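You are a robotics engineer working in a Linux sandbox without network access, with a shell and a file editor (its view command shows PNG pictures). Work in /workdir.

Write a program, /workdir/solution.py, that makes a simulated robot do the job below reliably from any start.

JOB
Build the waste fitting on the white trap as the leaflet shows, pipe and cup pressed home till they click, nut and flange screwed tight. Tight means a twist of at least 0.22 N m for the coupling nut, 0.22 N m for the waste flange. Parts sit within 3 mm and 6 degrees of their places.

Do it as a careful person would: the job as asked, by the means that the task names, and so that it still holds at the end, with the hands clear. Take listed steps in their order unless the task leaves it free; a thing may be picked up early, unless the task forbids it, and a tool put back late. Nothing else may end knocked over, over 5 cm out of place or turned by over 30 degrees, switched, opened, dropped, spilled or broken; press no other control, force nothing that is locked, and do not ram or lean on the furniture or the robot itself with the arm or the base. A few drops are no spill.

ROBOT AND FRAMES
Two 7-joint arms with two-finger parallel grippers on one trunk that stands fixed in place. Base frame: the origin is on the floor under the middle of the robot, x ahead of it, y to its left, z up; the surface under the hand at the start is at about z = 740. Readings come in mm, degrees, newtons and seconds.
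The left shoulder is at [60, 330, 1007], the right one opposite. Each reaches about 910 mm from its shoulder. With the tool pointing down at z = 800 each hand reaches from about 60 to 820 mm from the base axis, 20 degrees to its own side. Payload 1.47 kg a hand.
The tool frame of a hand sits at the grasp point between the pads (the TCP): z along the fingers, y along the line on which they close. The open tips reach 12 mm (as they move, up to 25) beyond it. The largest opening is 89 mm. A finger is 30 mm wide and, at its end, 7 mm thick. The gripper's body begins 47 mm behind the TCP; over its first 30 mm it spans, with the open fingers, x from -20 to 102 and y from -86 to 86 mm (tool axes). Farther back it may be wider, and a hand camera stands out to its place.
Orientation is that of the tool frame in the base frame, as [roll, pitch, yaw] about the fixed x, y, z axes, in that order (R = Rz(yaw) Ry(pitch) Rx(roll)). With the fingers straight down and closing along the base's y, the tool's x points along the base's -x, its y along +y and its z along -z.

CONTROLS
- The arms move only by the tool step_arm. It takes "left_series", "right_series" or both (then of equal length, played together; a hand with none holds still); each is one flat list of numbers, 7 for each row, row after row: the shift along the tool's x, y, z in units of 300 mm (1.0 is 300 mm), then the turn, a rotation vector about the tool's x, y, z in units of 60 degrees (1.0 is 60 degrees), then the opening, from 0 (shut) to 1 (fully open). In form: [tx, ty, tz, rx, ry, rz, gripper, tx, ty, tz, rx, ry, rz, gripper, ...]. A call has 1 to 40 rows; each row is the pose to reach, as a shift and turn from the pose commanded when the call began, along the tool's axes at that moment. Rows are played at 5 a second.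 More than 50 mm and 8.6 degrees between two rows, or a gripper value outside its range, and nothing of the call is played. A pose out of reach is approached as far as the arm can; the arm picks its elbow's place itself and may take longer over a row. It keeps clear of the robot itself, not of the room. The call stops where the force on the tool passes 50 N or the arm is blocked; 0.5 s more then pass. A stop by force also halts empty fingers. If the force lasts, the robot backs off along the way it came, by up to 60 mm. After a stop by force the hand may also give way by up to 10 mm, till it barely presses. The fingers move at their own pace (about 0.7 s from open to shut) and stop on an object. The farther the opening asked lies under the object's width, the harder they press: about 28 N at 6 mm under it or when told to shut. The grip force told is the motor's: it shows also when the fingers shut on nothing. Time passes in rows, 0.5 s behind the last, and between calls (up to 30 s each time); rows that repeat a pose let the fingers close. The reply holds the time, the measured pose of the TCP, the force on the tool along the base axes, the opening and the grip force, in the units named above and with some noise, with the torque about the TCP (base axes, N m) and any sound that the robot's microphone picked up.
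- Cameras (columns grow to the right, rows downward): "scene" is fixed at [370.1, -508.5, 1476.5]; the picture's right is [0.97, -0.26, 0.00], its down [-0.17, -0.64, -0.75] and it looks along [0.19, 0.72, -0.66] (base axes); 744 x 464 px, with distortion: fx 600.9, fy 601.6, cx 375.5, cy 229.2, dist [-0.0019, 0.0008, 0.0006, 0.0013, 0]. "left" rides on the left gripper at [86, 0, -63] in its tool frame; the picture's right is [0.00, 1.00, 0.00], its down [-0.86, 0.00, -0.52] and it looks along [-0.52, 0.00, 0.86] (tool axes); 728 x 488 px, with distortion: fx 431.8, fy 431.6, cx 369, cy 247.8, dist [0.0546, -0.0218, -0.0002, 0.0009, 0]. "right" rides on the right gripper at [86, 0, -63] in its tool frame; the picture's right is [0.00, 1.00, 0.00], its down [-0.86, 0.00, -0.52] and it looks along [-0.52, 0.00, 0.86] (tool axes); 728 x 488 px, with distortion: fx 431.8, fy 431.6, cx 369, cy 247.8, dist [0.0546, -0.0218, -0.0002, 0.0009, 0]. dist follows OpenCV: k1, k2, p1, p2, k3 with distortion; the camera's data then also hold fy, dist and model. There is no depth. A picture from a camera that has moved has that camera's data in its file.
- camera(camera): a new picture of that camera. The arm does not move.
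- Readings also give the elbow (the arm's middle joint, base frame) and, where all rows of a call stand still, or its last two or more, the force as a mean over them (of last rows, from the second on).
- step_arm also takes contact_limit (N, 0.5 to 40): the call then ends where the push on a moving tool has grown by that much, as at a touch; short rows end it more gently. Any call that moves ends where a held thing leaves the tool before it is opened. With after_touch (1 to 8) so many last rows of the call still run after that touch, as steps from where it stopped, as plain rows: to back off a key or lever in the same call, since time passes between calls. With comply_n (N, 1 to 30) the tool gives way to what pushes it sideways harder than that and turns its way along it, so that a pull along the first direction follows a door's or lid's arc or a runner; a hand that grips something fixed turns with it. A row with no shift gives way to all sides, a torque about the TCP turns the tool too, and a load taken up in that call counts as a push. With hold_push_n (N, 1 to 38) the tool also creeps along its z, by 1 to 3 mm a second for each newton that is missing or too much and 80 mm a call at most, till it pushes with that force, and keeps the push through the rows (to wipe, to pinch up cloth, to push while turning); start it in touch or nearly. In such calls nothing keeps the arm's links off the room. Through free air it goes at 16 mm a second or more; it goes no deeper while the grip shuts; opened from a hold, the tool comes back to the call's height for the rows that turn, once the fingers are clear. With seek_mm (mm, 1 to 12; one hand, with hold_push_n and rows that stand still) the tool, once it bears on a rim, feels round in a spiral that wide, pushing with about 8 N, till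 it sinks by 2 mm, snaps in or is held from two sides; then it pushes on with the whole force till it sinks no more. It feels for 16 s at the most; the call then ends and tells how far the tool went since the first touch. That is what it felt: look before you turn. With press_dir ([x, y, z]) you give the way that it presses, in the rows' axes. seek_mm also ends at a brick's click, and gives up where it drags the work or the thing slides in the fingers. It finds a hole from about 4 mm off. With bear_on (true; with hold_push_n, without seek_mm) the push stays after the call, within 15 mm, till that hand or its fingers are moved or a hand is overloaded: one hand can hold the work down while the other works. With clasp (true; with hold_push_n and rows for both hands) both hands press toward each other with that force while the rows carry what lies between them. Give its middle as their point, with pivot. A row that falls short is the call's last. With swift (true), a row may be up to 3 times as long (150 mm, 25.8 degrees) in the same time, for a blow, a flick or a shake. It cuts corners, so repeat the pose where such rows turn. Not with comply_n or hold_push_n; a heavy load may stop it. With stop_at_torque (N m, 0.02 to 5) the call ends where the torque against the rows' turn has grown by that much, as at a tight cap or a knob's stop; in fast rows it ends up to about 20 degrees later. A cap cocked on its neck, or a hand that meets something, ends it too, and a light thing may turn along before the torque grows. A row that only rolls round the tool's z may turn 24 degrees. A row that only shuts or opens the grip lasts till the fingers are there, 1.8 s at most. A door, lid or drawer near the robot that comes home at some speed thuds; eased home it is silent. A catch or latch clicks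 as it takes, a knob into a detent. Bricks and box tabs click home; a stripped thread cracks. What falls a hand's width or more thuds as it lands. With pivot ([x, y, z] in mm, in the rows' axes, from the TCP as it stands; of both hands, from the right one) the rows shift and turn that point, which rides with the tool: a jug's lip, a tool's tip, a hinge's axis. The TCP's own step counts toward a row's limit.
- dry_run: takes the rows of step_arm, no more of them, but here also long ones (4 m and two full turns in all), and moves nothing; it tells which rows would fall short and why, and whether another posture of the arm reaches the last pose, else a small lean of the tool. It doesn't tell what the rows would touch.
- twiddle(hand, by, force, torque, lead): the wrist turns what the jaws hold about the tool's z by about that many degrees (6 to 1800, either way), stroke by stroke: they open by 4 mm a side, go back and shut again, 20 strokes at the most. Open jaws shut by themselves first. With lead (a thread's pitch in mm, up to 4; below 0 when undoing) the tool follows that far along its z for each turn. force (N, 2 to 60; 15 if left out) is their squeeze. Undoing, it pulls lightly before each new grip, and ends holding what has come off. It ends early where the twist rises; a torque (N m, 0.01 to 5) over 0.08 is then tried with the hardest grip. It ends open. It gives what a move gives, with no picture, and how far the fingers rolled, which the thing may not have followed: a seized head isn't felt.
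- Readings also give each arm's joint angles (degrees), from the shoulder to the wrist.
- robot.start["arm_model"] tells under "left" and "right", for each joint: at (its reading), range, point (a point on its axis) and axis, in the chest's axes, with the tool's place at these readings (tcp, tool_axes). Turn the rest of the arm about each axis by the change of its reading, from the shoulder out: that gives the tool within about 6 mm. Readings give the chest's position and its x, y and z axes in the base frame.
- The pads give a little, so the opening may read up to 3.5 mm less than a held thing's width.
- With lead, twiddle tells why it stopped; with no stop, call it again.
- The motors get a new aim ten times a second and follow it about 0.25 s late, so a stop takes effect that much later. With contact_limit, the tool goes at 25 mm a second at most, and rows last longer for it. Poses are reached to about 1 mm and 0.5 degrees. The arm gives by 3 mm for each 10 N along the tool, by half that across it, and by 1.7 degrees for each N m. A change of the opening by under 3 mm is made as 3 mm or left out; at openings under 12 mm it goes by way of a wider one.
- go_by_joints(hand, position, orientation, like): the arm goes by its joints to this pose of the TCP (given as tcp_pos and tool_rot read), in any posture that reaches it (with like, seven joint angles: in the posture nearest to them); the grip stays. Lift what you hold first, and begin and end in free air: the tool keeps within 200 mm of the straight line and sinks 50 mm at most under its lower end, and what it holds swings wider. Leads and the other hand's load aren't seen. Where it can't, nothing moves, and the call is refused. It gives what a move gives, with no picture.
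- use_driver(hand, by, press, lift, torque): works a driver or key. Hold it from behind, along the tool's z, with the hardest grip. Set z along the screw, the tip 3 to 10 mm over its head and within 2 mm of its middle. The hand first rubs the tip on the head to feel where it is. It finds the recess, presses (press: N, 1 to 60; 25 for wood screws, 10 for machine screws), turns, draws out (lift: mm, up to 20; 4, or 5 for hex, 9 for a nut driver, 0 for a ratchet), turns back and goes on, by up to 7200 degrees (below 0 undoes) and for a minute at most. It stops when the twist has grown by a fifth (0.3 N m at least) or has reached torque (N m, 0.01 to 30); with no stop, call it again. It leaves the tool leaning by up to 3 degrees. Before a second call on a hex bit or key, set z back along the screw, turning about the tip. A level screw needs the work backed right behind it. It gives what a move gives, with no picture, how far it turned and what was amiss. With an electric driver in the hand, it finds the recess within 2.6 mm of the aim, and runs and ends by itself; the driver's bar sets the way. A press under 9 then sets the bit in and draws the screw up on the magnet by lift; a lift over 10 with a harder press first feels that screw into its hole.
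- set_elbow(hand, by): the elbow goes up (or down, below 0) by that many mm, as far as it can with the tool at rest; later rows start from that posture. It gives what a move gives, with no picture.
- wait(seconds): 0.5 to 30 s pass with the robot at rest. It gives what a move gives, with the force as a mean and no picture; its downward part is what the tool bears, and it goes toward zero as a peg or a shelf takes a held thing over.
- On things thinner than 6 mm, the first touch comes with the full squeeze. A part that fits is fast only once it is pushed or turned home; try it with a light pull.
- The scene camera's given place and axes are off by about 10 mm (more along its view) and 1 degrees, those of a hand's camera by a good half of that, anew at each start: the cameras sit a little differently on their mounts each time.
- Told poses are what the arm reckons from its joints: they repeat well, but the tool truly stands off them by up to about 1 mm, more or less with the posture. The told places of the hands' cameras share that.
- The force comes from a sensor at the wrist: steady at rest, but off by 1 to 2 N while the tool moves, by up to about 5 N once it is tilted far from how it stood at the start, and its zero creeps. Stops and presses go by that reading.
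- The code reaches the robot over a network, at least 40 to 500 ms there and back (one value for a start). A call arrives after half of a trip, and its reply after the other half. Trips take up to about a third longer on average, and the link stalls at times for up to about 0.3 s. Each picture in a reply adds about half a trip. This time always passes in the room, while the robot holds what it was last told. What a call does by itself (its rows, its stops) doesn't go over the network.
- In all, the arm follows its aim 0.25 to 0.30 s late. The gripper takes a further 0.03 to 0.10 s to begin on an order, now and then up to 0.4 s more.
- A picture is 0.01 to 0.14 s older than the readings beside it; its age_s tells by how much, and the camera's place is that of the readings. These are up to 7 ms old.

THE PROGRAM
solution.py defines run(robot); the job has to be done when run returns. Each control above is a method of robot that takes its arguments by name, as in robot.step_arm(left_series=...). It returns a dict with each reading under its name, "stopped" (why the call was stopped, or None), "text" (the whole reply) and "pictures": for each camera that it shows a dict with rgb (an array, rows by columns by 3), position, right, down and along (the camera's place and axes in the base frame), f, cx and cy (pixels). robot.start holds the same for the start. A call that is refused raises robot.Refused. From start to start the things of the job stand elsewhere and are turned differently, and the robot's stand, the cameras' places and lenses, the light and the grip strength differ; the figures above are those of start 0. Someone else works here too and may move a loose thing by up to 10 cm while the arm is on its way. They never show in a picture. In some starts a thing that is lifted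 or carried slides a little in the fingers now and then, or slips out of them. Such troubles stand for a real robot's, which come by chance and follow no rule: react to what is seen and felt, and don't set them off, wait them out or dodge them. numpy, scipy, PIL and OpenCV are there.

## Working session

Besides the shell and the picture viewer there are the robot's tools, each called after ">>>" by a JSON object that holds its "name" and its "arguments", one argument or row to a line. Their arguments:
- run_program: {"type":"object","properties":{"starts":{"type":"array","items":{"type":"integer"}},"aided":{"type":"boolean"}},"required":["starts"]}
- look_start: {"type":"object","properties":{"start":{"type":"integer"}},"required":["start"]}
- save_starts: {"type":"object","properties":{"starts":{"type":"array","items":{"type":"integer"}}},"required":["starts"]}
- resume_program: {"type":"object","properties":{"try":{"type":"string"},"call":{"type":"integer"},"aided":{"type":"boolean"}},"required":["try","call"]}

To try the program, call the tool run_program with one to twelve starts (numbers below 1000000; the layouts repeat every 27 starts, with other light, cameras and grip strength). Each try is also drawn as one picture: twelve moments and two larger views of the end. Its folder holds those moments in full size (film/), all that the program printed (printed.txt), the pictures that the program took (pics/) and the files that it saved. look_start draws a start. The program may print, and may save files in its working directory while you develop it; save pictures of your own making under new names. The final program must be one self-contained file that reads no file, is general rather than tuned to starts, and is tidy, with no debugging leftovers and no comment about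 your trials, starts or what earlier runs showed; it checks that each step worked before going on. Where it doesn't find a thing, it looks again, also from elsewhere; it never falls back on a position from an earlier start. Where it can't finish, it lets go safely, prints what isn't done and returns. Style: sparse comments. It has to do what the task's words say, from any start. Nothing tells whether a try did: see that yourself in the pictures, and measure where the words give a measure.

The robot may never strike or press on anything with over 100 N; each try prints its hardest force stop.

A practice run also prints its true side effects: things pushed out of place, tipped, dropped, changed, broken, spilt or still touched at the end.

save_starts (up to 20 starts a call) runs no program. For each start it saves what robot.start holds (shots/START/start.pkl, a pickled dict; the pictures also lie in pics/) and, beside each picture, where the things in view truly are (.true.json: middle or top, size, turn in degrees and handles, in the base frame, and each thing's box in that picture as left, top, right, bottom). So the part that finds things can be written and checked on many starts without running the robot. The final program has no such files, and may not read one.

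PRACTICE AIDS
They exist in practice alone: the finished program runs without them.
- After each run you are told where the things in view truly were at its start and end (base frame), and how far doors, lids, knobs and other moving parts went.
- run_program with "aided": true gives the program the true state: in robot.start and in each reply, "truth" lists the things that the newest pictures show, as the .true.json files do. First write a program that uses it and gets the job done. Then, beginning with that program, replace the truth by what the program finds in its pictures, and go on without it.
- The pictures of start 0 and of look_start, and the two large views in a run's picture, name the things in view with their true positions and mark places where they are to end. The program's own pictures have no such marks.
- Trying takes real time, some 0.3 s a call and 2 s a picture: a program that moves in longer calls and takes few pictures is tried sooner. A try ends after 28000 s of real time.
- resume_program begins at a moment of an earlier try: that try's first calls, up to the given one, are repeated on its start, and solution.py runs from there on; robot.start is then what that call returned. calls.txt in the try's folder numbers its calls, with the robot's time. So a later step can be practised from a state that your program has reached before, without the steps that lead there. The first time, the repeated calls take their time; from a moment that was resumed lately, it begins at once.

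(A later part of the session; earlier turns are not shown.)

```bash
cd /workdir && cat src/a_geom.py src/b_view.py
```

```text
"""Builds the waste fitting on the trap: pipe, seal, nut, cup, gasket, flange, plug."""
from collections import namedtuple
from itertools import islice, product

import cv2
import numpy as np
from scipy.optimize import linear_sum_assignment
from scipy.spatial.transform import Rotation

UP = np.array([0.0, 0.0, 1.0])
FINGERS_DOWN = np.diag([1.0, -1.0, -1.0])
FULL_OPENING = 88.8


class Trouble(Exception):
    """A step did not work."""


class Lost(Trouble):
    """A part is nowhere to be seen."""


# ---------------------------------------------------------------- geometry

def unit(v):
    return v / (np.linalg.norm(v, axis=-1, keepdims=True) + 1e-12)


def turn(vector):
    return Rotation.from_rotvec(vector, degrees=True).as_matrix()


def turn_of(matrix):
    return Rotation.from_matrix(matrix).as_rotvec(degrees=True)


def angle_between(a, b):
    return float(np.degrees(np.arccos(np.clip(a @ b, -1, 1))))


def swing(a, b):
    """The shortest rotation that takes direction a to direction b."""
    axis = np.cross(a, b)
    if np.linalg.norm(axis) < 1e-9:
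        axis = np.cross(a, [1.0, 0.3, 0.2])
    return turn(unit(axis) * angle_between(a, b))


def wrap(degrees):
    return (degrees + 180.0) % 360.0 - 180.0


def heading(degrees):
    return np.array([np.cos(np.radians(degrees)), np.sin(np.radians(degrees)), 0.0])


def bearing(v):
    return float(np.degrees(np.arctan2(v[1], v[0])))


def attitude(yaw, lean=0.0, roll=0.0):
    """Tool axes: the camera lies toward yaw, and lean swings the fingers that way."""
    return Rotation.from_euler("ZYX", [yaw, -lean, roll], degrees=True).as_matrix() @ FINGERS_DOWN


def attitude_of(axes):
    return Rotation.from_matrix(axes @ FINGERS_DOWN).as_euler("ZYX", degrees=True) * [1, -1, 1]


def tip_reach(opening):
    """How far the finger tips stand beyond the TCP at this opening."""
    return np.sqrt(55.0 ** 2 - (opening / 2 - 8.9) ** 2) - 30.0


def circle(radius, height, count, centre=(0.0, 0.0)):
    a = np.arange(count) * 2 * np.pi / count
    points = np.c_[centre[0] + radius * np.cos(a), centre[1] + radius * np.sin(a), np.full(count, height)]
    return points, np.c_[-np.sin(a), np.cos(a), np.zeros(count)]


class Shape:
    """A turned part. outline: (radius, height) polygon; rims: (radius, height, +1 if lighter outside
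    or -1 if darker, else 0); walls: (radius, from, to) whose sides show as straight edges."""

    def __init__(self, outline, rims, walls=()):
        self.outline = np.array(outline, float)
        self.radius, self.height = self.outline.max(0)
        self.walls = walls
        self.top = circle(self.outline[self.outline[:, 1] > self.height - 1.5, 0].mean(), self.height, 40)[0]
        rings = [circle(r, h, int(2.4 * r)) for r, h, _ in rims]
        self.points = np.vstack([p for p, _ in rings])
        self.tangents = np.vstack([t for _, t in rings])
        self.signs = np.concatenate([np.full(len(p), rim[2]) for (p, _), rim in zip(rings, rims)])
        grid = np.zeros((int(4 * self.height) + 18, int(4 * self.radius) + 10), np.uint8)
        cv2.fillPoly(grid, [np.round((self.outline + [0, 2]) * 4).astype(np.int32)], 1)
        self.filled = cv2.erode(grid, np.ones((3, 3), np.uint8), borderType=cv2.BORDER_REPLICATE) > 0
        air = np.ones((int(self.height) + 141, int(self.radius) + 71), np.uint8)
        cv2.fillPoly(air, [np.round(self.outline + [0, 70]).astype(np.int32)], 0)
        self.distances = cv2.distanceTransform(air, cv2.DIST_L2, 5)

    def gap(self, points):
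        """How near the points (own frame) come to the solid, up to 70 mm."""
        rows = np.clip(points[:, 2] + 70.5, 0, self.distances.shape[0] - 1).astype(int)
        columns = np.minimum(np.hypot(points[:, 0], points[:, 1]) + 0.5, self.distances.shape[1] - 1).astype(int)
        return float(self.distances[rows, columns].min())

    def edges(self, eye):
        points, tangents, signs = [self.points], [self.tangents], [self.signs]
        for radius, low, high in self.walls:
            spread = np.arccos(min(1.0, radius / (np.hypot(eye[0], eye[1]) + 1e-9)))
            heights = np.arange(low + 1.0, high - 0.9, 2.0)
            for a in np.arctan2(eye[1], eye[0]) + np.array([spread, -spread]) if spread > 0.4 else ():
                points.append(np.array([radius * np.cos(a), radius * np.sin(a), 0]) + heights[:, None] * UP)
                tangents.append(np.tile(UP, (len(heights), 1)))
                signs.append(np.zeros(len(heights)))
        return np.vstack(points), np.vstack(tangents), np.concatenate(signs)

    def hides(self, points, eye):
        """Which of the points (own frame) the solid hides from the eye."""
        rays = unit(eye - points)
        ball = np.hypot(self.radius, self.height / 2)
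        nearest = ((UP * self.height / 2 - points) * rays).sum(1)
        steps = np.maximum(nearest - ball, 0.9)[:, None] + np.arange(0, 2 * ball, 0.9)
        x, y, z = (points[:, k, None] + rays[:, k, None] * steps for k in range(3))
        rows = np.clip(4 * z + 8.5, 0, self.filled.shape[0] - 1).astype(int)
        columns = np.minimum(4 * np.sqrt(x * x + y * y) + 0.5, self.filled.shape[1] - 1).astype(int)
        return self.filled[rows, columns].any(1)


class TrapShape(Shape):
    """The trap on its plate; its outlet points along its own x."""
    MOUTH = 92.5

    def __init__(self):
        super().__init__([(0, 5), (36, 5), (36, 54), (31, 54), (30, 65), (19.6, 72), (19.6, self.MOUTH),
                          (17.4, self.MOUTH), (16, 60), (0, 60)], [(17.4, self.MOUTH, 1), (19.6, self.MOUTH, -1)])
        parts = [(self.points, self.tangents, self.signs)]
        along = np.linspace(-0.92, 0.92, 24)[:, None]
        for a in (1, -1):
            parts.append(([55 * a, 0, 5] + along * [0, 70, 0], np.tile([0, 1, 0], (24, 1)), np.zeros(24)))
            parts.append(([0, 70 * a, 5] + along * [55, 0, 0], np.tile([1, 0, 0], (24, 1)), np.zeros(24)))
            parts += [(*circle(4.9, 7.3, 12, (44 * a, 59 * b)), np.full(12, -1)) for b in (1, -1)]
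        self.points, self.tangents, self.signs = (np.concatenate(column) for column in zip(*parts))


def ring(inner, outer, height):
    corners = [(inner, 0), (outer, 0), (outer, height), (inner, height)]
    return Shape(corners, [(r, h, 0) for r, h in corners])


TRAP = TrapShape()
SHAPES = {
    "pipe": Shape([(13.8, 0), (16, 0), (16, 72), (13.8, 72)],
                  [(16, 0, 0), (16, 72, 0), (16.1, 63.1, 0), (16.1, 65.4, 0), (13.8, 0, 0), (13.8, 72, 0)],
                  [(16, 0, 72)]),
    "seal": ring(17.0, 19.8, 8.1),
    "nut": Shape([(20.3, 0), (25, 0), (25, 22.1), (16.6, 22.1), (16.6, 18), (20.3, 18)],
                 [(25, 22.1, 0), (16.6, 22.1, 0), (25, 0, 0), (20.3, 0, 0), (16.6, 18, 0)], [(25, 0, 22)]),
    "cup": Shape([(15.6, 0), (20.4, 0), (20.4, 15.5), (23, 15.5), (23, 36.5), (28, 36.5), (28, 40.1), (23, 40.1),
                  (23, 45.1), (20.2, 45.1), (20.2, 20), (12, 20), (12, 17), (15.6, 17)],
                 [(20.2, 45.1, 0), (23, 45.1, 0), (28, 40.1, 0), (28, 36.5, 0), (20.4, 0, 0), (15.6, 0, 0)],
                 [(20.4, 0, 15), (23, 16, 36)]),
    "gasket": ring(24.2, 28.0, 9.0),
    "flange": Shape([(16, 0), (19.5, 0), (19.5, 20), (29.6, 20), (29.6, 28.1), (17.4, 28.1), (16, 26)],
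                    [(29.6, 28.1, 0), (17.4, 28.1, 0), (29.6, 20, 0), (16, 0, 0), (19.5, 0, 0)], [(19.5, 0, 20)]),
    "plug": Shape([(0, 0), (15, 0), (15, 20), (20, 20), (20, 27.8), (12, 30), (0, 31)],
                  [(19.9, 27.8, 0), (20, 20, 0), (15, 0, 0)], [(15, 0, 20)]),
}


class Thing:
    """A shape at a pose: the middle of its foot, and its axes."""

    def __init__(self, shape, foot, axes=np.eye(3)):
        self.shape, self.foot, self.axes = shape, np.array(foot, float), axes

    @property
    def axis(self):
        return self.axes[:, 2]

    @property
    def middle(self):
        return self.at(self.shape.height / 2)

    @property
    def lowest(self):
        return self.foot[2] + (self.shape.outline @ [-np.hypot(*self.axis[:2]), self.axis[2]]).min()

    @property
    def upended(self):
        return self.axis[2] < -0.8

    @property
    def lying(self):
        return abs(self.axis[2]) <= 0.8

    def at(self, height):
        return self.foot + height * self.axis

    def own(self, points):
        return (points - self.foot) @ self.axes

    def world(self, points):
        return points @ self.axes.T + self.foot

    def moved(self, shift, rotation=np.eye(3)):
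        """Turned about its middle and shifted."""
        return Thing(self.shape, self.middle + shift + rotation @ (self.foot - self.middle), rotation @ self.axes)

    def put_on(self, spot):
        """Resting on the spot's level, with its middle over the spot."""
        return self.moved(spot - [*self.middle[:2], self.lowest])

    def into(self, place, axes):
        return Thing(self.shape, (self.foot - place) @ axes, axes.T @ self.axes)

    def out_of(self, place, axes):
        return Thing(self.shape, place + axes @ self.foot, axes @ self.axes)


# ---------------------------------------------------------------- pictures

class View:
    """One picture with its camera; mount is the camera's offset from its told place (mm, degrees)."""

    def __init__(self, picture, mount=np.zeros(6), hand=None):
        self.image = cv2.GaussianBlur(np.asarray(picture["rgb"], np.float32), (0, 0), 0.7)
        self.size = np.array(self.image.shape[1::-1])
        self.focal = np.array([picture["f"], picture.get("fy", picture["f"])], float)
        self.centre = np.array([picture["cx"], picture["cy"]], float)
        self.dist = np.array(picture.get("dist", np.zeros(5)), float)
        u, _, v = np.linalg.svd(np.array([picture["right"], picture["down"], picture["along"]], float).T)
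        self.told = np.array(picture["position"], float), u @ v
        self.hand, self.palette = hand, None
        self.remount(mount)
        dx, dy = (cv2.Sobel(self.image, cv2.CV_32F, *order) / 8 for order in ((1, 0), (0, 1)))
        self.tensor = np.dstack([(dx * dx).sum(2), 2 * (dx * dy).sum(2), (dy * dy).sum(2)])
        self.noise = float(np.sqrt(np.median(self.tensor[..., 0]))) + 0.3

    def remount(self, mount):
        place, axes = self.told
        self.eye, self.axes = place + axes @ mount[:3], axes @ turn(mount[3:])
        return self

    def pixels(self, points):
        q = (points - self.eye) @ self.axes
        depth = np.maximum(q[..., 2], 1.0)
        x, y = np.clip(q[..., 0] / depth, -1.4, 1.4), np.clip(q[..., 1] / depth, -1.4, 1.4)
        k1, k2, p1, p2, k3 = self.dist
        r = x * x + y * y
        gain = 1 + r * (k1 + r * (k2 + r * k3))
        bent = np.stack([x * gain + 2 * p1 * x * y + p2 * (r + 2 * x * x),
                         y * gain + 2 * p2 * x * y + p1 * (r + 2 * y * y)], -1)
        return bent * self.focal + self.centre

    def on_level(self, pixels, z):
        """Where the rays through these pixels meet the level z."""
        flat = (np.asarray(pixels, float).reshape(-1, 1, 2) - self.centre) / self.focal
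        rays = np.c_[cv2.undistortPoints(flat, np.eye(3), self.dist)[:, 0], np.ones(len(flat))] @ self.axes.T
        return self.eye + rays * ((z - self.eye[2]) / np.minimum(rays[:, 2], -0.05))[:, None]

    def shows(self, points, others=()):
        """Which points are inside the picture and behind neither the fingers nor the other things."""
        pixels = self.pixels(points)
        shown = ((pixels > 4) & (pixels < self.size - 5)).all(1)
        for other in others:
            shown &= ~other.shape.hides(other.own(points), other.own(self.eye))
        if self.hand is not None:
            place, axes, opening = self.hand
            start, end = (points - place) @ axes, (self.eye - place) @ axes
            for side in (1, -1):
                box = np.array([[-16.5, side * (opening / 2 + 0.3), -60],
                                [16.5, side * (opening / 2 + 15), tip_reach(opening) + 1.5]])
                cuts = (box[:, None] - start) / (end - start + 1e-9)
                shown &= np.maximum(cuts.min(0).max(1), 0) > cuts.max(0).min(1)
        return shown

    def colours(self, pixels):
        pixels = np.asarray(pixels, np.float32)
        rows = pixels.reshape(len(pixels), -1, 2)
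        found = cv2.remap(self.image, rows, None, cv2.INTER_LINEAR, borderMode=cv2.BORDER_REPLICATE)
        return found.reshape(pixels.shape[:-1] + (3,))

    def outline(self, thing, others=()):
        """The thing's edge points that show, in its own frame, with their tangents and signs."""
        eye = thing.own(self.eye)
        points, tangents, signs = thing.shape.edges(eye)
        shown = ~thing.shape.hides(points, eye) & self.shows(thing.world(points), others)
        return points[shown], tangents[shown], signs[shown]

    def normals(self, thing, points, tangents):
        pixels = self.pixels(thing.world(points))
        along = unit(self.pixels(thing.world(points + 0.1 * tangents)) - pixels)
        return pixels, along[:, ::-1] * [-1, 1]

    def nearest_edges(self, pixels, normals, signs, reach):
        """For each pixel: how far along its normal the likeliest edge lies, and how clear that is (0 to 1)."""
        steps = np.arange(-reach - 1, reach + 1.01, 0.5)
        line = pixels[:, None] + normals[:, None] * steps[:, None]
        aside = (normals[:, ::-1] * [1.3, -1.3])[:, None]
        profile = (self.colours(line) + self.colours(line + aside) + self.colours(line - aside)) / 3
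        change = profile[:, 2:] - profile[:, :-2]
        slope = np.linalg.norm(change, axis=2) * (change.sum(2) * signs[:, None] >= 0)
        before, here, after = slope[:, :-2], slope[:, 1:-1], slope[:, 2:]
        merit = np.sqrt(here) * ((here >= before) & (here > after)) * np.exp(-(steps[2:-2] / reach) ** 2)
        best = np.arange(len(pixels)), merit.argmax(1)
        bend = np.minimum(before[best] - 2 * here[best] + after[best], -1e-6)
        offset = steps[2:-2][best[1]] + np.clip(0.25 * (before[best] - after[best]) / bend, -0.5, 0.5)
        return offset, np.clip(here[best] / self.noise / 3 - 0.5, 0, 1) * (merit[best] > 0)

    def slide(self, thing, shifts, others=()):
        """Tries the thing at these shifts; gives it where its outline fits best, and the fit (0 to 1)."""
        points, tangents, _ = self.outline(thing, others)
        if len(points) < 25:
            return thing, 0.0
        every = max(1, len(points) // 110)
        points, tangents = points[::every], tangents[::every]
        nx, ny = self.normals(thing, points, tangents)[1].T
        at = np.clip(self.pixels(thing.world(points) + shifts[:, None]) + 0.5, 0, self.size - 1).astype(int)
        tensor = self.tensor[at[..., 1], at[..., 0]]
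        across = tensor[..., 0] * nx * nx + tensor[..., 1] * nx * ny + tensor[..., 2] * ny * ny
        total = tensor[..., 0] + tensor[..., 2]
        fits = ((2 * across - total) / (total + (4 * self.noise) ** 2)).mean(1)
        return thing.moved(shifts[fits.argmax()]), float(fits.max())

    def fit(self, thing, slack, basis=np.eye(3), others=(), reaches=(4, 3, 2, 2)):
        """Draws the thing onto the picture's edges. slack: how far it may shift (mm) and turn (degrees)
        along and about the basis. Gives it with the share of its outline that was found."""
        slack, total = np.asarray(slack, float), np.zeros(6)
        support = 0.0
        for reach in reaches:
            points, tangents, signs = self.outline(thing, others)
            if len(points) < 25:
                return thing, 0.0
            pixels, normals = self.normals(thing, points, tangents)
            offset, clear = self.nearest_edges(pixels, normals, signs, reach)
            world = thing.world(points)
            pull = np.stack([((self.pixels(world + 0.1 * e) - pixels) * normals).sum(1) * 10 for e in np.eye(3)], 1)
            rates = np.c_[pull @ basis, np.radians(np.cross(world - thing.middle, pull)) @ basis] * slack
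            step = np.zeros(6)
            for _ in range(5):
                weight = 0.3 * clear / (1 + ((offset - rates @ step) / (0.3 * reach)) ** 2)
                step = np.linalg.solve(rates.T * weight @ rates + np.eye(6), rates.T @ (weight * offset) - total)
            total += step
            thing = thing.moved(basis @ (step * slack)[:3], turn(basis @ (step * slack)[3:]))
            support = float(np.mean(clear * np.exp(-((offset - rates @ step) / 1.2) ** 2)))
        return thing, support

    def locate(self, thing):
        """Fits a thing whose place is known only as well as the camera's."""
        gaze = unit(thing.middle - self.eye)
        shifts = lattice(1.5, 24, 24, basis=swing(UP, gaze))
        rough = best_first(self.slide(thing.moved(farther * gaze), shifts) for farther in range(-20, 21, 4))
        return best_first(self.fit(guess, [10, 10, 10, 1, 1, 3], reaches=(6, 5, 4, 3, 2, 2))
                          for guess, _ in rough[:3])[0]


def best_first(fits):
    return sorted(fits, key=lambda fit: -fit[1])


def lattice(step, *spans, basis=np.eye(3)):
    """Shifts on a grid, up to the spans either way along the basis."""
    lines = [np.arange(-(span // step), span // step + 1) * step for span in spans]
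    return np.stack(np.meshgrid(*lines), -1).reshape(-1, len(spans)) @ basis[:, :len(spans)].T


def calibrate(views, trap):
    """Finds a hand camera's mount and the trap's pose from several views of the trap."""
    def placed(x):
        return trap.moved(x[6:9], turn(UP * x[9]))

    def match(view, seen, reach):
        points, tangents, signs = view.outline(seen)
        pixels, normals = view.normals(seen, points, tangents)
        offset, clear = view.nearest_edges(pixels, normals, signs, reach)
        good = clear > 0.4
        return view, points[good], (pixels + normals * offset[:, None])[good], normals[good]

    def misfit(x):
        return np.concatenate([((view.remount(x[:6]).pixels(placed(x).world(points)) - pixels) * normals).sum(1)
                               for view, points, pixels, normals in matches])

    def refined(x, spreads):
        prior = np.diag(np.array([6, 6, 6, 0.5, 0.5, 0.5, 50, 50, 1, 20]) ** -2.0)
        for spread in spreads:
            errors = misfit(x)
            rates = np.stack([(misfit(x + 0.01 * e) - errors) * 100 for e in np.eye(10)], 1)
            weighted = rates.T * (0.1 / (1 + (errors / spread) ** 2))
            x = x - np.linalg.solve(weighted @ rates + prior, weighted @ errors + prior @ x)
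        return x

    found = [view.remount(np.zeros(6)).locate(trap) for view in views]
    matches = [match(view, seen, 2) for view, (seen, support) in zip(views, found) if support > 0.35]
    if len(matches) < 3:
        raise Trouble("the trap does not show clearly")
    x = refined(np.zeros(10), (50, 10, 3, 1))
    for reach in (3, 2):
        matches = [match(view.remount(x[:6]), placed(x), reach) for view in views]
        x = refined(x, (1, 0.7))
    if np.median(np.abs(misfit(x))) > 0.9:
        raise Trouble("the views of the trap disagree")
    return x[:6], placed(x)
```

```bash
cd /workdir && cat src/c_bench.py src/d_hand.py
```

```text
# ---------------------------------------------------------------- the bench

OUTLET = Shape([(0, 20), (17, 20), (17, 44), (24, 44), (24, 64), (17, 64), (17, 112), (0, 112)], [(17, 112, 0)])
SIDE_TILT = {"pipe": 90, "seal": 90, "nut": 90, "cup": 78, "gasket": 90, "flange": 63, "plug": 76}
RINGS = "seal", "gasket"
LEAFLET_SLOPE, LEAFLET_WIDTH = 1.55, 410


def resting(name, spot, tilt=0.0, toward=0.0):
    return Thing(SHAPES[name], spot, turn(heading(toward + 90) * tilt)).put_on(spot)


class Palette:
    """Sorts a view's pixels into table, blue plate, red and things."""

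    def __init__(self, view):
        smooth = np.log(cv2.GaussianBlur(view.image, (0, 0), 0.9) + 4)
        tint = smooth[..., [0, 2]] - smooth[..., 1:2]
        green = tint[::4, ::4][tint[::4, ::4].sum(2) < -0.2]
        table = np.median(green, 0) if len(green) > 100 else np.array([-0.22, -0.15])
        away = np.linalg.norm(tint - table, axis=2) / np.linalg.norm(table)
        light = np.exp(smooth[..., 1])
        bare = (away < 0.3).astype(np.float32)
        total, weight = (cv2.blur(layer, (121, 121)) for layer in (bare * light, bare))
        self.light = light / ((total + 1e-3 * np.median(light)) / (weight + 1e-3))
        self.red = tint[..., 0] - table[0] > 0.65
        self.blue = (tint[..., 1] - tint[..., 0]) - (table[1] - table[0]) > 0.11
        self.blue &= tint[..., 1] - table[1] > 0.2
        self.things = ((away > 0.58) | (self.light < 0.42)) & ~self.blue

    @staticmethod
    def read(layer, view, points):
        at = np.clip(view.pixels(points) + 0.5, 0, view.size - 1).astype(int)
        return layer[at[..., 1], at[..., 0]]


def palette(view):
    if view.palette is None:
        view.palette = Palette(view)
    return view.palette


def patches(view, layer, z, others=(), cell=2.5):
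    """The connected patches of a pixel layer, each as its points on the level z, largest first."""
    corners = view.on_level([[0, 0], [view.size[0], 0], [0, view.size[1]], view.size], z)[:, :2]
    low, high = np.maximum(corners.min(0), [285, -750]), np.minimum(corners.max(0), [1000, 750])
    if (high - low).min() < 4 * cell:
        return []
    x, y = np.meshgrid(np.arange(low[0], high[0], cell), np.arange(low[1], high[1], cell))
    points = np.dstack([x, y, np.full_like(x, z)])
    marked = Palette.read(layer, view, points)
    marked[marked] = view.shows(points[marked])
    for other in others:
        behind = np.zeros_like(marked)
        behind[marked] = other.shape.hides(other.own(points[marked]), other.own(view.eye))
        marked &= cv2.dilate(behind.astype(np.uint8), np.ones((5, 5), np.uint8)) == 0
    count, labels = cv2.connectedComponents(cv2.dilate(marked.astype(np.uint8), np.ones((2, 2), np.uint8)))
    sizes = np.bincount(labels[marked], minlength=count) * cell ** 2
    return [points[marked & (labels == k)] for k in np.argsort(-sizes) if k and sizes[k] > 130]


def clusters(spots):
    """The middles of the groups that the spots form, the largest first."""
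    while spots:
        group = max(([other for other in spots if np.linalg.norm(other - spot) < 20] for spot in spots), key=len)
        middle = np.mean(group, 0)
        spots = [spot for spot in spots if np.linalg.norm(spot - middle) > 30]
        yield middle


def band_shows(view, pipe):
    """Whether the pipe's black band is at the end where this pose has it."""
    def shade(height):
        points = circle(16.2, height, 36)[0]
        points = pipe.world(points[(points * unit(pipe.own(view.eye) - points) * [1, 1, 0]).sum(1) > 4])
        points = points[view.shows(points)]
        return np.median(view.colours(view.pixels(points))[:, 1]) if len(points) > 2 else np.nan

    here, there = (min(shade(h + d) for d in (-1, 0, 1)) / shade(beside) for h, beside in ((64.2, 58), (7.8, 14)))
    return here < 0.75 if np.isnan(there) else there > 0.88 if np.isnan(here) else here < there - 0.1


def colour_suits(view, name, thing, points):
    """Whether the picture has this part's colour at the points."""
    colours = palette(view)
    red = Palette.read(colours.red, view, points).mean()
    light = np.percentile(Palette.read(colours.light, view, points), [40, 85])
    if name == "seal":
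        return red > 0.35
    if name == "gasket":
        return red < 0.2 and light[0] < 0.62
    if name == "pipe" and not band_shows(view, thing):
        return False
    return red < 0.2 and light[1] > (0.95 if name in ("pipe", "nut") else 0.55)


def likeness(view, name, thing, others=()):
    """How well the colours in and around the thing's silhouette suit this part (0 to 1)."""
    span = int(np.hypot(thing.shape.radius, thing.shape.height / 2)) + 12
    gaze = unit(thing.middle - view.eye)
    side = 2 * (span // 2) + 1
    points = thing.middle + 45 * gaze + lattice(2, span, span, basis=swing(UP, gaze)) * (
        1 + 45 / np.linalg.norm(thing.middle - view.eye))
    covered = thing.shape.hides(thing.own(points), thing.own(view.eye)).reshape(side, side).astype(np.uint8)
    near, far = (cv2.dilate(covered, np.ones((k, k), np.uint8)).ravel() > 0 for k in (3, 7))
    shown = view.shows(points - 45 * unit(points - view.eye), others)
    inside, around = points[(covered.ravel() > 0) & shown], points[far & ~near & shown]
    least = 0.2 if np.linalg.norm(thing.middle - view.hand[0]) < 110 else 0.45
    if len(inside) < least * covered.sum() or len(around) < 10 or not colour_suits(view, name, thing, inside):
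        return 0.0
    filled, spilled = (Palette.read(palette(view).things, view, where).mean() for where in (inside, around))
    mirrors_table = name in ("flange", "plug") and thing.axis[2] < 0.8
    return min(1.0, filled / (0.3 if mirrors_table else 0.7)) * (1 - 0.8 * spilled)


class Bench:
    """What is known of the table, the trap, the leaflet and the parts."""

    def __init__(self):
        self.table = 740.0
        self.trap = None
        self.leaflet = None
        self.loose = {}
        self.last_seen = {}
        self.built = {}

    def fixed(self):
        outlet = Thing(OUTLET, self.trap.at(45), swing(UP, self.trap.axes[:, 0]))
        return [self.trap, outlet, *self.built.values()]

    def all_but(self, but):
        return self.fixed() + [thing for name, thing in self.loose.items() if name != but]

    def covers(self, thing):
        """How many percent of the thing's outline lie under the trap's outlet."""
        ahead, aside, z = self.trap.own(thing.world(thing.shape.points)).T
        return 100 * np.mean((0 < ahead) & (ahead < OUTLET.height + 1) & (np.abs(aside) < 18) & (z < 35))

    def find_trap(self, views):
        found = [(None, 0.0)]
        for view in views:
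            blue = patches(view, palette(view).blue, self.table + 5)
            for first in blue[:2]:
                plate = np.vstack([p for p in blue if np.linalg.norm(p.mean(0) - first.mean(0)) < 130])
                (x, y), (wide, long), tilt = cv2.minAreaRect(plate[:, :2].astype(np.float32))
                if min(wide, long) > 85 and 120 < max(wide, long) < 175:
                    tries = [Thing(TRAP, [x, y, self.table], turn(UP * (tilt + d))) for d in (0, 90)]
                    trap = best_first(view.slide(t, lattice(1.5, 24, 24)) for t in tries)[0][0]
                    found.append(view.fit(trap, [10, 10, 5, 0.01, 0.01, 5], reaches=(5, 4, 3, 2)))
        trap, support = best_first(found)[0]
        if support < 0.4:
            return False
        ends = trap.world(np.array([[[s * d, 0, 50] for d in (75, 85, 95)] for s in (1, -1)]))
        ahead, behind = (sum((2 * Palette.read(palette(view).things, view, end[view.shows(end)]) - 1).sum()
                             for view in views) for end in ends)
        self.trap = trap.moved([0, 0, self.table - trap.foot[2]], turn(UP * 180 * (behind > ahead)))
        return True

    def find_leaflet(self, views):
        """Finds the line along which the leaflet's stand meets the table."""
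        front = []
        for view in views:
            for patch in patches(view, palette(view).things, self.table, self.fixed()):
                if len(patch) > 900 and patch[:, 0].mean() > self.trap.foot[0] + 130:
                    patch = patch[np.argsort(patch[:, 0])]
                    front.append(patch[np.unique(patch[:, 1], return_index=True)[1]])
        if not front:
            return False
        front = np.vstack(front)
        lines = [(np.abs((front - point) @ heading(a)) < 5, a) for a in range(-30, 31) for point in front[::15]]
        on_line, toward = max(lines, key=lambda line: line[0].sum())
        axes = turn(UP * toward)
        ahead, aside, _ = (front[on_line] @ axes).T
        ends = np.percentile(aside, [1, 99])
        self.leaflet = axes, np.median(ahead) - 2, ends + np.array([-1, 1]) * max(8, LEAFLET_WIDTH - np.ptp(ends))
        return True

    def from_leaflet(self, points):
        axes, front, (right, left) = self.leaflet
        ahead, aside, z = (points @ axes).T
        over = (z - self.table - LEAFLET_SLOPE * (ahead - front)) / np.hypot(1, LEAFLET_SLOPE)
        return np.maximum(over, np.maximum(right - aside, aside - left))

    def ground(self, point):
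        on_plate = (np.abs(self.trap.own(point))[:2] < [55, 70]).all()
        return np.r_[point[:2], self.table + 5 * on_plate]

    def room(self, points, but=None):
        """How near the points come to anything that stands on the table."""
        things, from_trap = self.all_but(but), np.abs(self.trap.own(points))
        return min(*(thing.shape.gap(thing.own(points)) for thing in things), self.from_leaflet(points).min(),
                   *((from_trap - box).max(1).min() for box in ([55, 70, 5], [12, 53, 32])))

    def is_free(self, spot, name):
        """Whether the part can be laid there, clear also of where the others were last seen."""
        others = [middle for other, middle in self.last_seen.items() if other != name and other not in self.built]
        return self.room(spot[None] + 10 * UP, name) >= 66 and all(np.linalg.norm(m - spot) > 80 for m in others)

    def sight(self, view, name, guess, span, others=(), propped=False):
        """Fits a part that rests near the guess, or if propped may lean on something; gives it with a score."""
        scale = np.linalg.norm(guess.middle - view.eye) / view.focal[0]
        shifts = lattice(max(1.0, 2 * scale, span / 12), span, span)
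        thing, rough = view.slide(guess, shifts, others)
        support = 0.0
        if rough > 0.18:
            thing, support = view.fit(thing.put_on(self.ground(thing.middle)),
                                      [5, 5, 0.4, 0.4, 0.4, 10 if guess.lying else 0.01], others=others,
                                      reaches=(5, 4, 3, 2, 2) if guess.lying or scale < 0.5 else (3, 2, 2))
        if propped and support < 0.55:
            leaning = [guess.moved(4 * UP, turn(UP * spin) @ turn(heading(toward) * 12))
                       for toward in range(0, 360, 45) for spin in ((-12, 0, 12) if guess.lying else (0,))]
            rough = best_first(view.slide(pose, shifts, others) for pose in [guess, *leaning])
            fits = [view.fit(pose, [5, 5, 3, 6, 6, 8], others=others, reaches=(7, 6, 5, 4, 3, 2, 2))
                    for pose, _ in rough[:4]]
            thing, support = best_first([(thing, support), *fits])[0]
        return thing, support * likeness(view, name, thing, others) if support > 0.25 else 0.0

    def either_way(self, view, name, thing, propped=False):
        """The better sighting of the part: as it lies, or end for end."""
        tilt = angle_between(thing.axis, UP)
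        reverse = resting(name, self.ground(thing.middle), tilt if thing.lying else 180 - tilt, bearing(-thing.axis))
        guesses = [thing] if name in RINGS else [thing, reverse]
        return best_first(self.sight(view, name, guess, 12, self.fixed(), propped) for guess in guesses)[0]

    def perched(self, views, name, top, span):
        """The part as it lies askew near that top, with a score: its fit in the worse of the two views."""
        upright, others = Thing(SHAPES[name], top - 6 * UP), self.all_but(name)
        tilts = [(0, 0), *product((15, 30, 45, 70), range(0, 360, 20 if name in RINGS else 30))]
        if name not in RINGS:
            tilts += [(180, 0), *product((100, 130, 160), range(0, 360, 30))]
        found = [(None, 0.0)]
        for view, second in views, views[::-1]:
            gaze = unit(upright.middle - view.eye)
            shifts = np.vstack([lattice(1, span, span, basis=swing(UP, gaze)) + ahead * gaze for ahead in (-14, 0, 14)])
            rough = best_first(view.slide(upright.moved(0, turn(heading(toward) * tilt)), shifts, others)
                               for tilt, toward in tilts)
            for guess, _ in rough[:12]:
                thing = view.fit(guess, [5, 5, 8, 8, 8, 8], others=others, reaches=(8, 7, 6, 5, 4, 3, 2, 2))[0]
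                thing = second.slide(thing, np.arange(-16, 17)[:, None] * unit(thing.middle - view.eye), others)[0]
                fits = [each.fit(thing, [1, 1, 1, 1, 1, 1], others=others)[1] for each in views]
                sunk = len(view.outline(thing, others)[0]) < 0.6 * len(view.outline(thing)[0])
                if not sunk and colour_suits(view, name, thing, thing.world(thing.shape.top)):
                    found.append((thing, min(fits)))
        return best_first(found)[0]

    def seeds(self, view, known):
        """The spots where the view shows something other than the known things."""
        found, layers = [], (palette(view).things, palette(view).red)
        for patch in (patch for layer in layers for patch in patches(view, layer, self.table + 15, known)):
            if self.leaflet:
                patch = patch[self.from_leaflet(patch - 15 * UP) > 6]
            while 20 < len(patch) < 1500:
                middle = (patch.min(0) + patch.max(0)) / 2
                if np.ptp(patch, axis=0).max() > 95:
                    middle = patch[np.linalg.norm(patch - patch[0], axis=1) < 55].mean(0)
                if all(np.hypot(*(middle - spot)[:2]) > 6 for spot in found):
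                    found.append(self.ground(middle))
                rest = patch[np.linalg.norm(patch - middle, axis=1) > 44]
                patch = rest if len(rest) < len(patch) else rest[:0]
        return found

    def strays(self, views):
        """The spots where the views show something unknown right beside a known thing."""
        return [seed for view in views for seed in self.seeds(view, self.all_but(None))
                if self.room(seed[None] + 15 * UP) < 30
                and all(np.hypot(*(seed - thing.middle)[:2]) > thing.shape.radius for thing in self.loose.values())]

    def sightings(self, view, name, spot, upset):
        """The fits of the part near the spot, with their scores; an upset part is tried in all poses."""
        poses, others = [(0, 0)] * (upset or name != "pipe"), self.fixed()
        if upset and name not in RINGS:
            poses.append((180, 0))
        if upset or name == "pipe":
            poses += [(SIDE_TILT[name], toward) for toward in range(0, 360, 15)]
        rough = best_first(view.slide(resting(name, spot, *pose), lattice(2, 12, 12) if pose[0] % 180
                                      else lattice(1.5, 18, 18), others) for pose in poses)
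        fits = [self.sight(view, name, guess, 3, others) for guess, fit in rough[:4] if fit > 0.15]
        return fits + [self.either_way(view, name, thing)
                       for thing, score in best_first(fits)[:1] if thing.lying and score > 0.25]

    def update(self, views, upset=()):
        """Finds the loose parts anew in these views; those out of view stay where they were last seen."""
        names = [name for name in SHAPES if name not in self.built]
        found = [(score, name, thing) for view in views for seed in self.seeds(view, self.fixed()) for name in names
                 for thing, score in self.sightings(view, name, seed, name in upset) if score > 0.25]
        for name, thing in self.loose.items():
            if not any(view.shows(thing.world(thing.shape.points), self.fixed()).mean() > 0.9 for view in views):
                found.append((0.55, name, thing))
        spots = []
        for score, name, thing in sorted(found, key=lambda sighting: -sighting[0]):
            near = [best for middle, best in spots if np.linalg.norm((middle - thing.middle)[:2]) < 26]
            if near:
                near[0].setdefault(name, (score, thing))
            else:
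                spots.append((thing.middle, {name: (score, thing)}))
        scores = np.array([[best.get(name, [0])[0] for name in names] for _, best in spots]).reshape(-1, len(names))
        self.loose = {names[k]: spots[spot][1][names[k]][1]
                      for spot, k in zip(*linear_sum_assignment(-scores ** 2)) if scores[spot, k] > 0.4}
        self.last_seen.update((name, thing.middle) for name, thing in self.loose.items())

# ---------------------------------------------------------------- arms

class Chain:
    """An arm's kinematics."""

    def __init__(self, start, side):
        model = start["arm_model"][side]
        chest, origin = np.array(start["chest axes"], float).T, np.array(start["chest position"], float)
        self.zero, self.limits = np.array(model["at"], float), np.array(model["range"], float)
        self.points = np.array(model["point"]) @ chest.T + origin
        self.spindles = unit(np.array(model["axis"]) @ chest.T)
        self.crosses = [np.cross(np.eye(3), spindle) for spindle in self.spindles]
        self.place, self.axes = chest @ model["tcp"] + origin, chest @ np.array(model["tool_axes"]).T
        self.shoulder, self.sense = self.points[0], np.sign(self.spindles[0, 2])

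    def forward(self, joints):
        rotation, shift, points, spindles = np.eye(3), np.zeros(3), [], []
        for cross, spindle, point, a in zip(self.crosses, self.spindles, self.points, np.radians(joints - self.zero)):
            points.append(rotation @ point + shift)
            spindles.append(rotation @ spindle)
            step = np.eye(3) + np.sin(a) * cross + (1 - np.cos(a)) * cross @ cross
            rotation, shift = rotation @ step, shift + rotation @ (point - step @ point)
        return rotation @ self.place + shift, rotation @ self.axes, np.array(points), np.array(spindles)

    def azimuth(self, place):
        return bearing(place - self.shoulder)

    def solve(self, place, axes):
        """Joint angles with the elbow up that reach the pose well inside all limits, or None."""
        azimuth = self.azimuth(place - 200 * axes[:, 2])
        twist = wrap(attitude_of(axes)[0] - azimuth)
        joints = np.array([self.sense * azimuth, 25, 0, 95, 0, 60, -self.sense * twist])
        ease = np.array([1, 1, 0.2, 1, 1, 1, 1])
        low, high = self.limits[:, 0] + [12, 10, 10, 33, 10, 10, 12], self.limits[:, 1] - 12
        for _ in range(30):
            reached, rotation, points, spindles = self.forward(joints)
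            error = np.r_[(place - reached) / 300, np.radians(turn_of(axes @ rotation.T))]
            if np.linalg.norm(error) < 2e-3:
                return joints
            rates = np.r_[np.cross(spindles, reached - points).T / 300, spindles.T]
            step = ease * (rates.T @ np.linalg.solve(rates * ease @ rates.T + 1e-3 * np.eye(6), error))
            joints = np.clip(joints + np.degrees(step) * min(1, 0.5 / np.abs(step).max()), low, high)
        return None

    def within_reach(self, place, axes):
        """The pose, drawn in or out from the shoulder, or else unwound, as far as it takes to be reached."""
        azimuth = self.azimuth(place)
        unwound = turn(UP * -30 * np.sign(wrap(attitude_of(axes)[0] - azimuth))) @ axes
        for turned, pull in product((axes, unwound), sorted(range(-150, 300, 15), key=abs)):
            if self.solve(place - pull * heading(azimuth), turned) is not None:
                return place - pull * heading(azimuth), turned
        raise Trouble("a pose is out of reach")


def box_points(*spans):
    lines = [np.linspace(low, high, 2 + int((high - low) // 16)) for low, high in spans]
    points = np.array(list(product(*lines)))
    return points[((points == points.min(0)) | (points == points.max(0))).any(1)]


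HOUSING = np.vstack([box_points((20, 104), (-25, 25), (-95, -47)), box_points((-40, 42), (-50, 50), (-290, -77)),
                     box_points((-72, -40), (-30, 30), (-175, -105)), box_points((-20, 20), (-45, 45), (-77, -47))])


def hand_points(opening):
    """Points on the outside of the hand, in the tool frame."""
    steps = ((0, 7), (10, 8), (21, 14), (33, 16), (44, 26), (56, 40), (75, 42), (95, 42))
    fingers = [(x, side * (opening / 2 + out), tip_reach(opening) - back)
               for back, thick in steps for out in (0, thick) for x in (-15, -7, 0, 7, 15) for side in (1, -1)]
    return np.vstack([fingers, HOUSING])


def lowest_tip(axes, opening=20.0):
    """The height of the lowest finger corner, reckoned from the TCP."""
    return (hand_points(opening)[:20] @ axes[2]).min()


class Hand:
    """One arm with its gripper and camera."""

    def __init__(self, robot, side):
        self.robot, self.side = robot, side
        self.chain = Chain(robot.start, side)
        self.home = np.array([400.0, 420.0 * np.sign(self.chain.shoulder[1]), 1020.0]), attitude(0)
        self.mount = np.zeros(6)
        self.trap = None
        self.asked = FULL_OPENING
        self.held = self.last_held = self.taken = None
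        self.sounds = ""
        self.note(robot.start)

    def note(self, reply):
        self.place = np.array(reply[self.side + "_tcp_pos"], float)
        self.axes = Rotation.from_euler("xyz", reply[self.side + "_tool_rot"], degrees=True).as_matrix()
        self.opening = float(reply[self.side + "_grip_width"])
        self.force = np.array(reply[self.side + "_contact_force"], float)
        self.joints = np.array(reply[self.side + "_joint angles"], float)
        self.sounds += str(reply.get("heard") or "")
        self.stopped = reply.get("stopped") or ""
        if self.held is not None and self.opening < 4:
            self.held = None
            raise Trouble("it slipped out of the fingers")
        if "leant on" in reply["text"]:
            raise Trouble("the arm touches something")
        return reply

    @property
    def load(self):
        return self.held.out_of(self.place, self.axes)

    @property
    def tips(self):
        return self.place + tip_reach(self.opening) * self.axes[:, 2]

    def level(self, point):
        """The point's height over the table."""
        return point[2] - self.trap.foot[2]

    def near(self, place, axes):
        return np.linalg.norm(self.place - place) < 3 and np.linalg.norm(turn_of(axes @ self.axes.T)) < 2

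    def look(self):
        picture = self.robot.camera(camera=self.side)["pictures"][self.side]
        return View(picture, self.mount, (self.place, self.axes, self.opening))

    def play(self, poses, openings=None, **options):
        """Plays poses (place, axes) as the rows of one call."""
        openings, series = openings or [self.asked] * len(poses), []
        for (place, axes), self.asked in zip(poses, openings):
            series += [*((place - self.place) @ self.axes / 300), *(turn_of(self.axes.T @ axes) / 60),
                       np.clip(self.asked / FULL_OPENING, 0, 1)]
        self.note(self.robot.step_arm(**{self.side + "_series": list(map(float, series))}, **options))

    def path(self, start, waypoints, step=35.0):
        """Poses along straight lines; the tool turns the way that the wrist's range allows."""
        def state(place, axes):
            angles, azimuth = attitude_of(axes), self.chain.azimuth(place - 200 * axes[:, 2])
            return np.r_[place, azimuth + wrap(angles[0] - azimuth), angles[1:]]

        poses, last = [], state(*start)
        for waypoint in waypoints:
            goal = state(*waypoint)
            change = goal - last
            count = int(max(1, np.ceil(np.linalg.norm(change[:3]) / step), np.ceil(np.abs(change[3:]).sum() / 8)))
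            between = (last + change * k / count for k in range(1, count + 1))
            poses += [(s[:3], attitude(*s[3:])) for s in between]
            last = goal
        return poses

    def glide(self, *waypoints, step=35.0, **options):
        """Moves through the waypoints; tells whether a touch ended the move."""
        poses = self.path((self.place, self.axes), waypoints, step)
        while poses:
            count = 40
            while count > 20 and max(np.linalg.norm(turn_of(self.axes.T @ a)) for _, a in poses[:count]) > 160:
                count -= 5
            self.play(poses[:count], **options)
            if "left the tool" in self.stopped:
                return self.glide(*waypoints, step=step, **options)
            if self.stopped and "contact_limit" not in options:
                raise Trouble("the hand met something on its way")
            if self.stopped or np.linalg.norm(self.place - poses[:count][-1][0]) > 12:
                return bool(self.stopped)
            poses = poses[count:]
        return False

    def shift(self, by, step=35.0, **options):
        return self.glide((self.place + by, self.axes), step=step, **options)

    def settle(self, place, axes, point=np.zeros(3), tolerance=0.45, height_tolerance=0.9):
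        """Corrects till the point (tool frame) stands where it would in that pose, or the hand meets something."""
        most = np.linalg.norm(self.force) + 8
        for _ in range(6):
            if np.linalg.norm(self.force) > most:
                return
            error = self.place + self.axes @ point - place - axes @ point
            askew = np.linalg.norm(turn_of(axes @ self.axes.T)) > 0.8
            if np.hypot(*error[:2]) < tolerance and abs(error[2]) < height_tolerance and not askew:
                return
            self.glide((place, axes) if askew else (self.place - 0.8 * error, self.axes))

    def jaws(self, opening):
        self.asked = opening
        self.play([(self.place, self.axes)] * 3)

    def gauge(self, opening):
        """Sets the jaws closely; they stop most exactly after a short way."""
        self.jaws(opening + 5)
        self.jaws(opening)
        for _ in range(3):
            if abs(self.opening - opening) > 0.45:
                corrected = self.asked + 0.7 * (opening - self.opening)
                self.jaws(opening + 5)
                self.jaws(corrected)

    def push(self, force, rows=8, **options):
        """Pushes straight down with that force, and gives way sideways unless it seeks."""
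        self.play([(self.place, self.axes)] * rows, hold_push_n=force, press_dir=(-UP @ self.axes).tolist(),
                  **(options or {"comply_n": 1}))

    def ease_off(self, rise):
        """Takes the push off, and then rises."""
        self.push(1.5, 5)
        self.settle(self.place + rise * UP, self.axes, tolerance=0.8)

    def twisted(self):
        joints = self.chain.solve(self.place, self.axes)
        return joints is None or np.abs(joints - self.joints)[[0, 2]].max() > 28

    def repose(self, place, axes):
        """Goes by the joints into the posture with the elbow up."""
        place, axes = self.chain.within_reach(place, axes)
        angles = Rotation.from_matrix(axes).as_euler("xyz", degrees=True)
        self.note(self.robot.go_by_joints(hand=self.side, position=place.tolist(), orientation=angles.tolist(),
                                          like=self.chain.solve(place, axes).tolist()))
```

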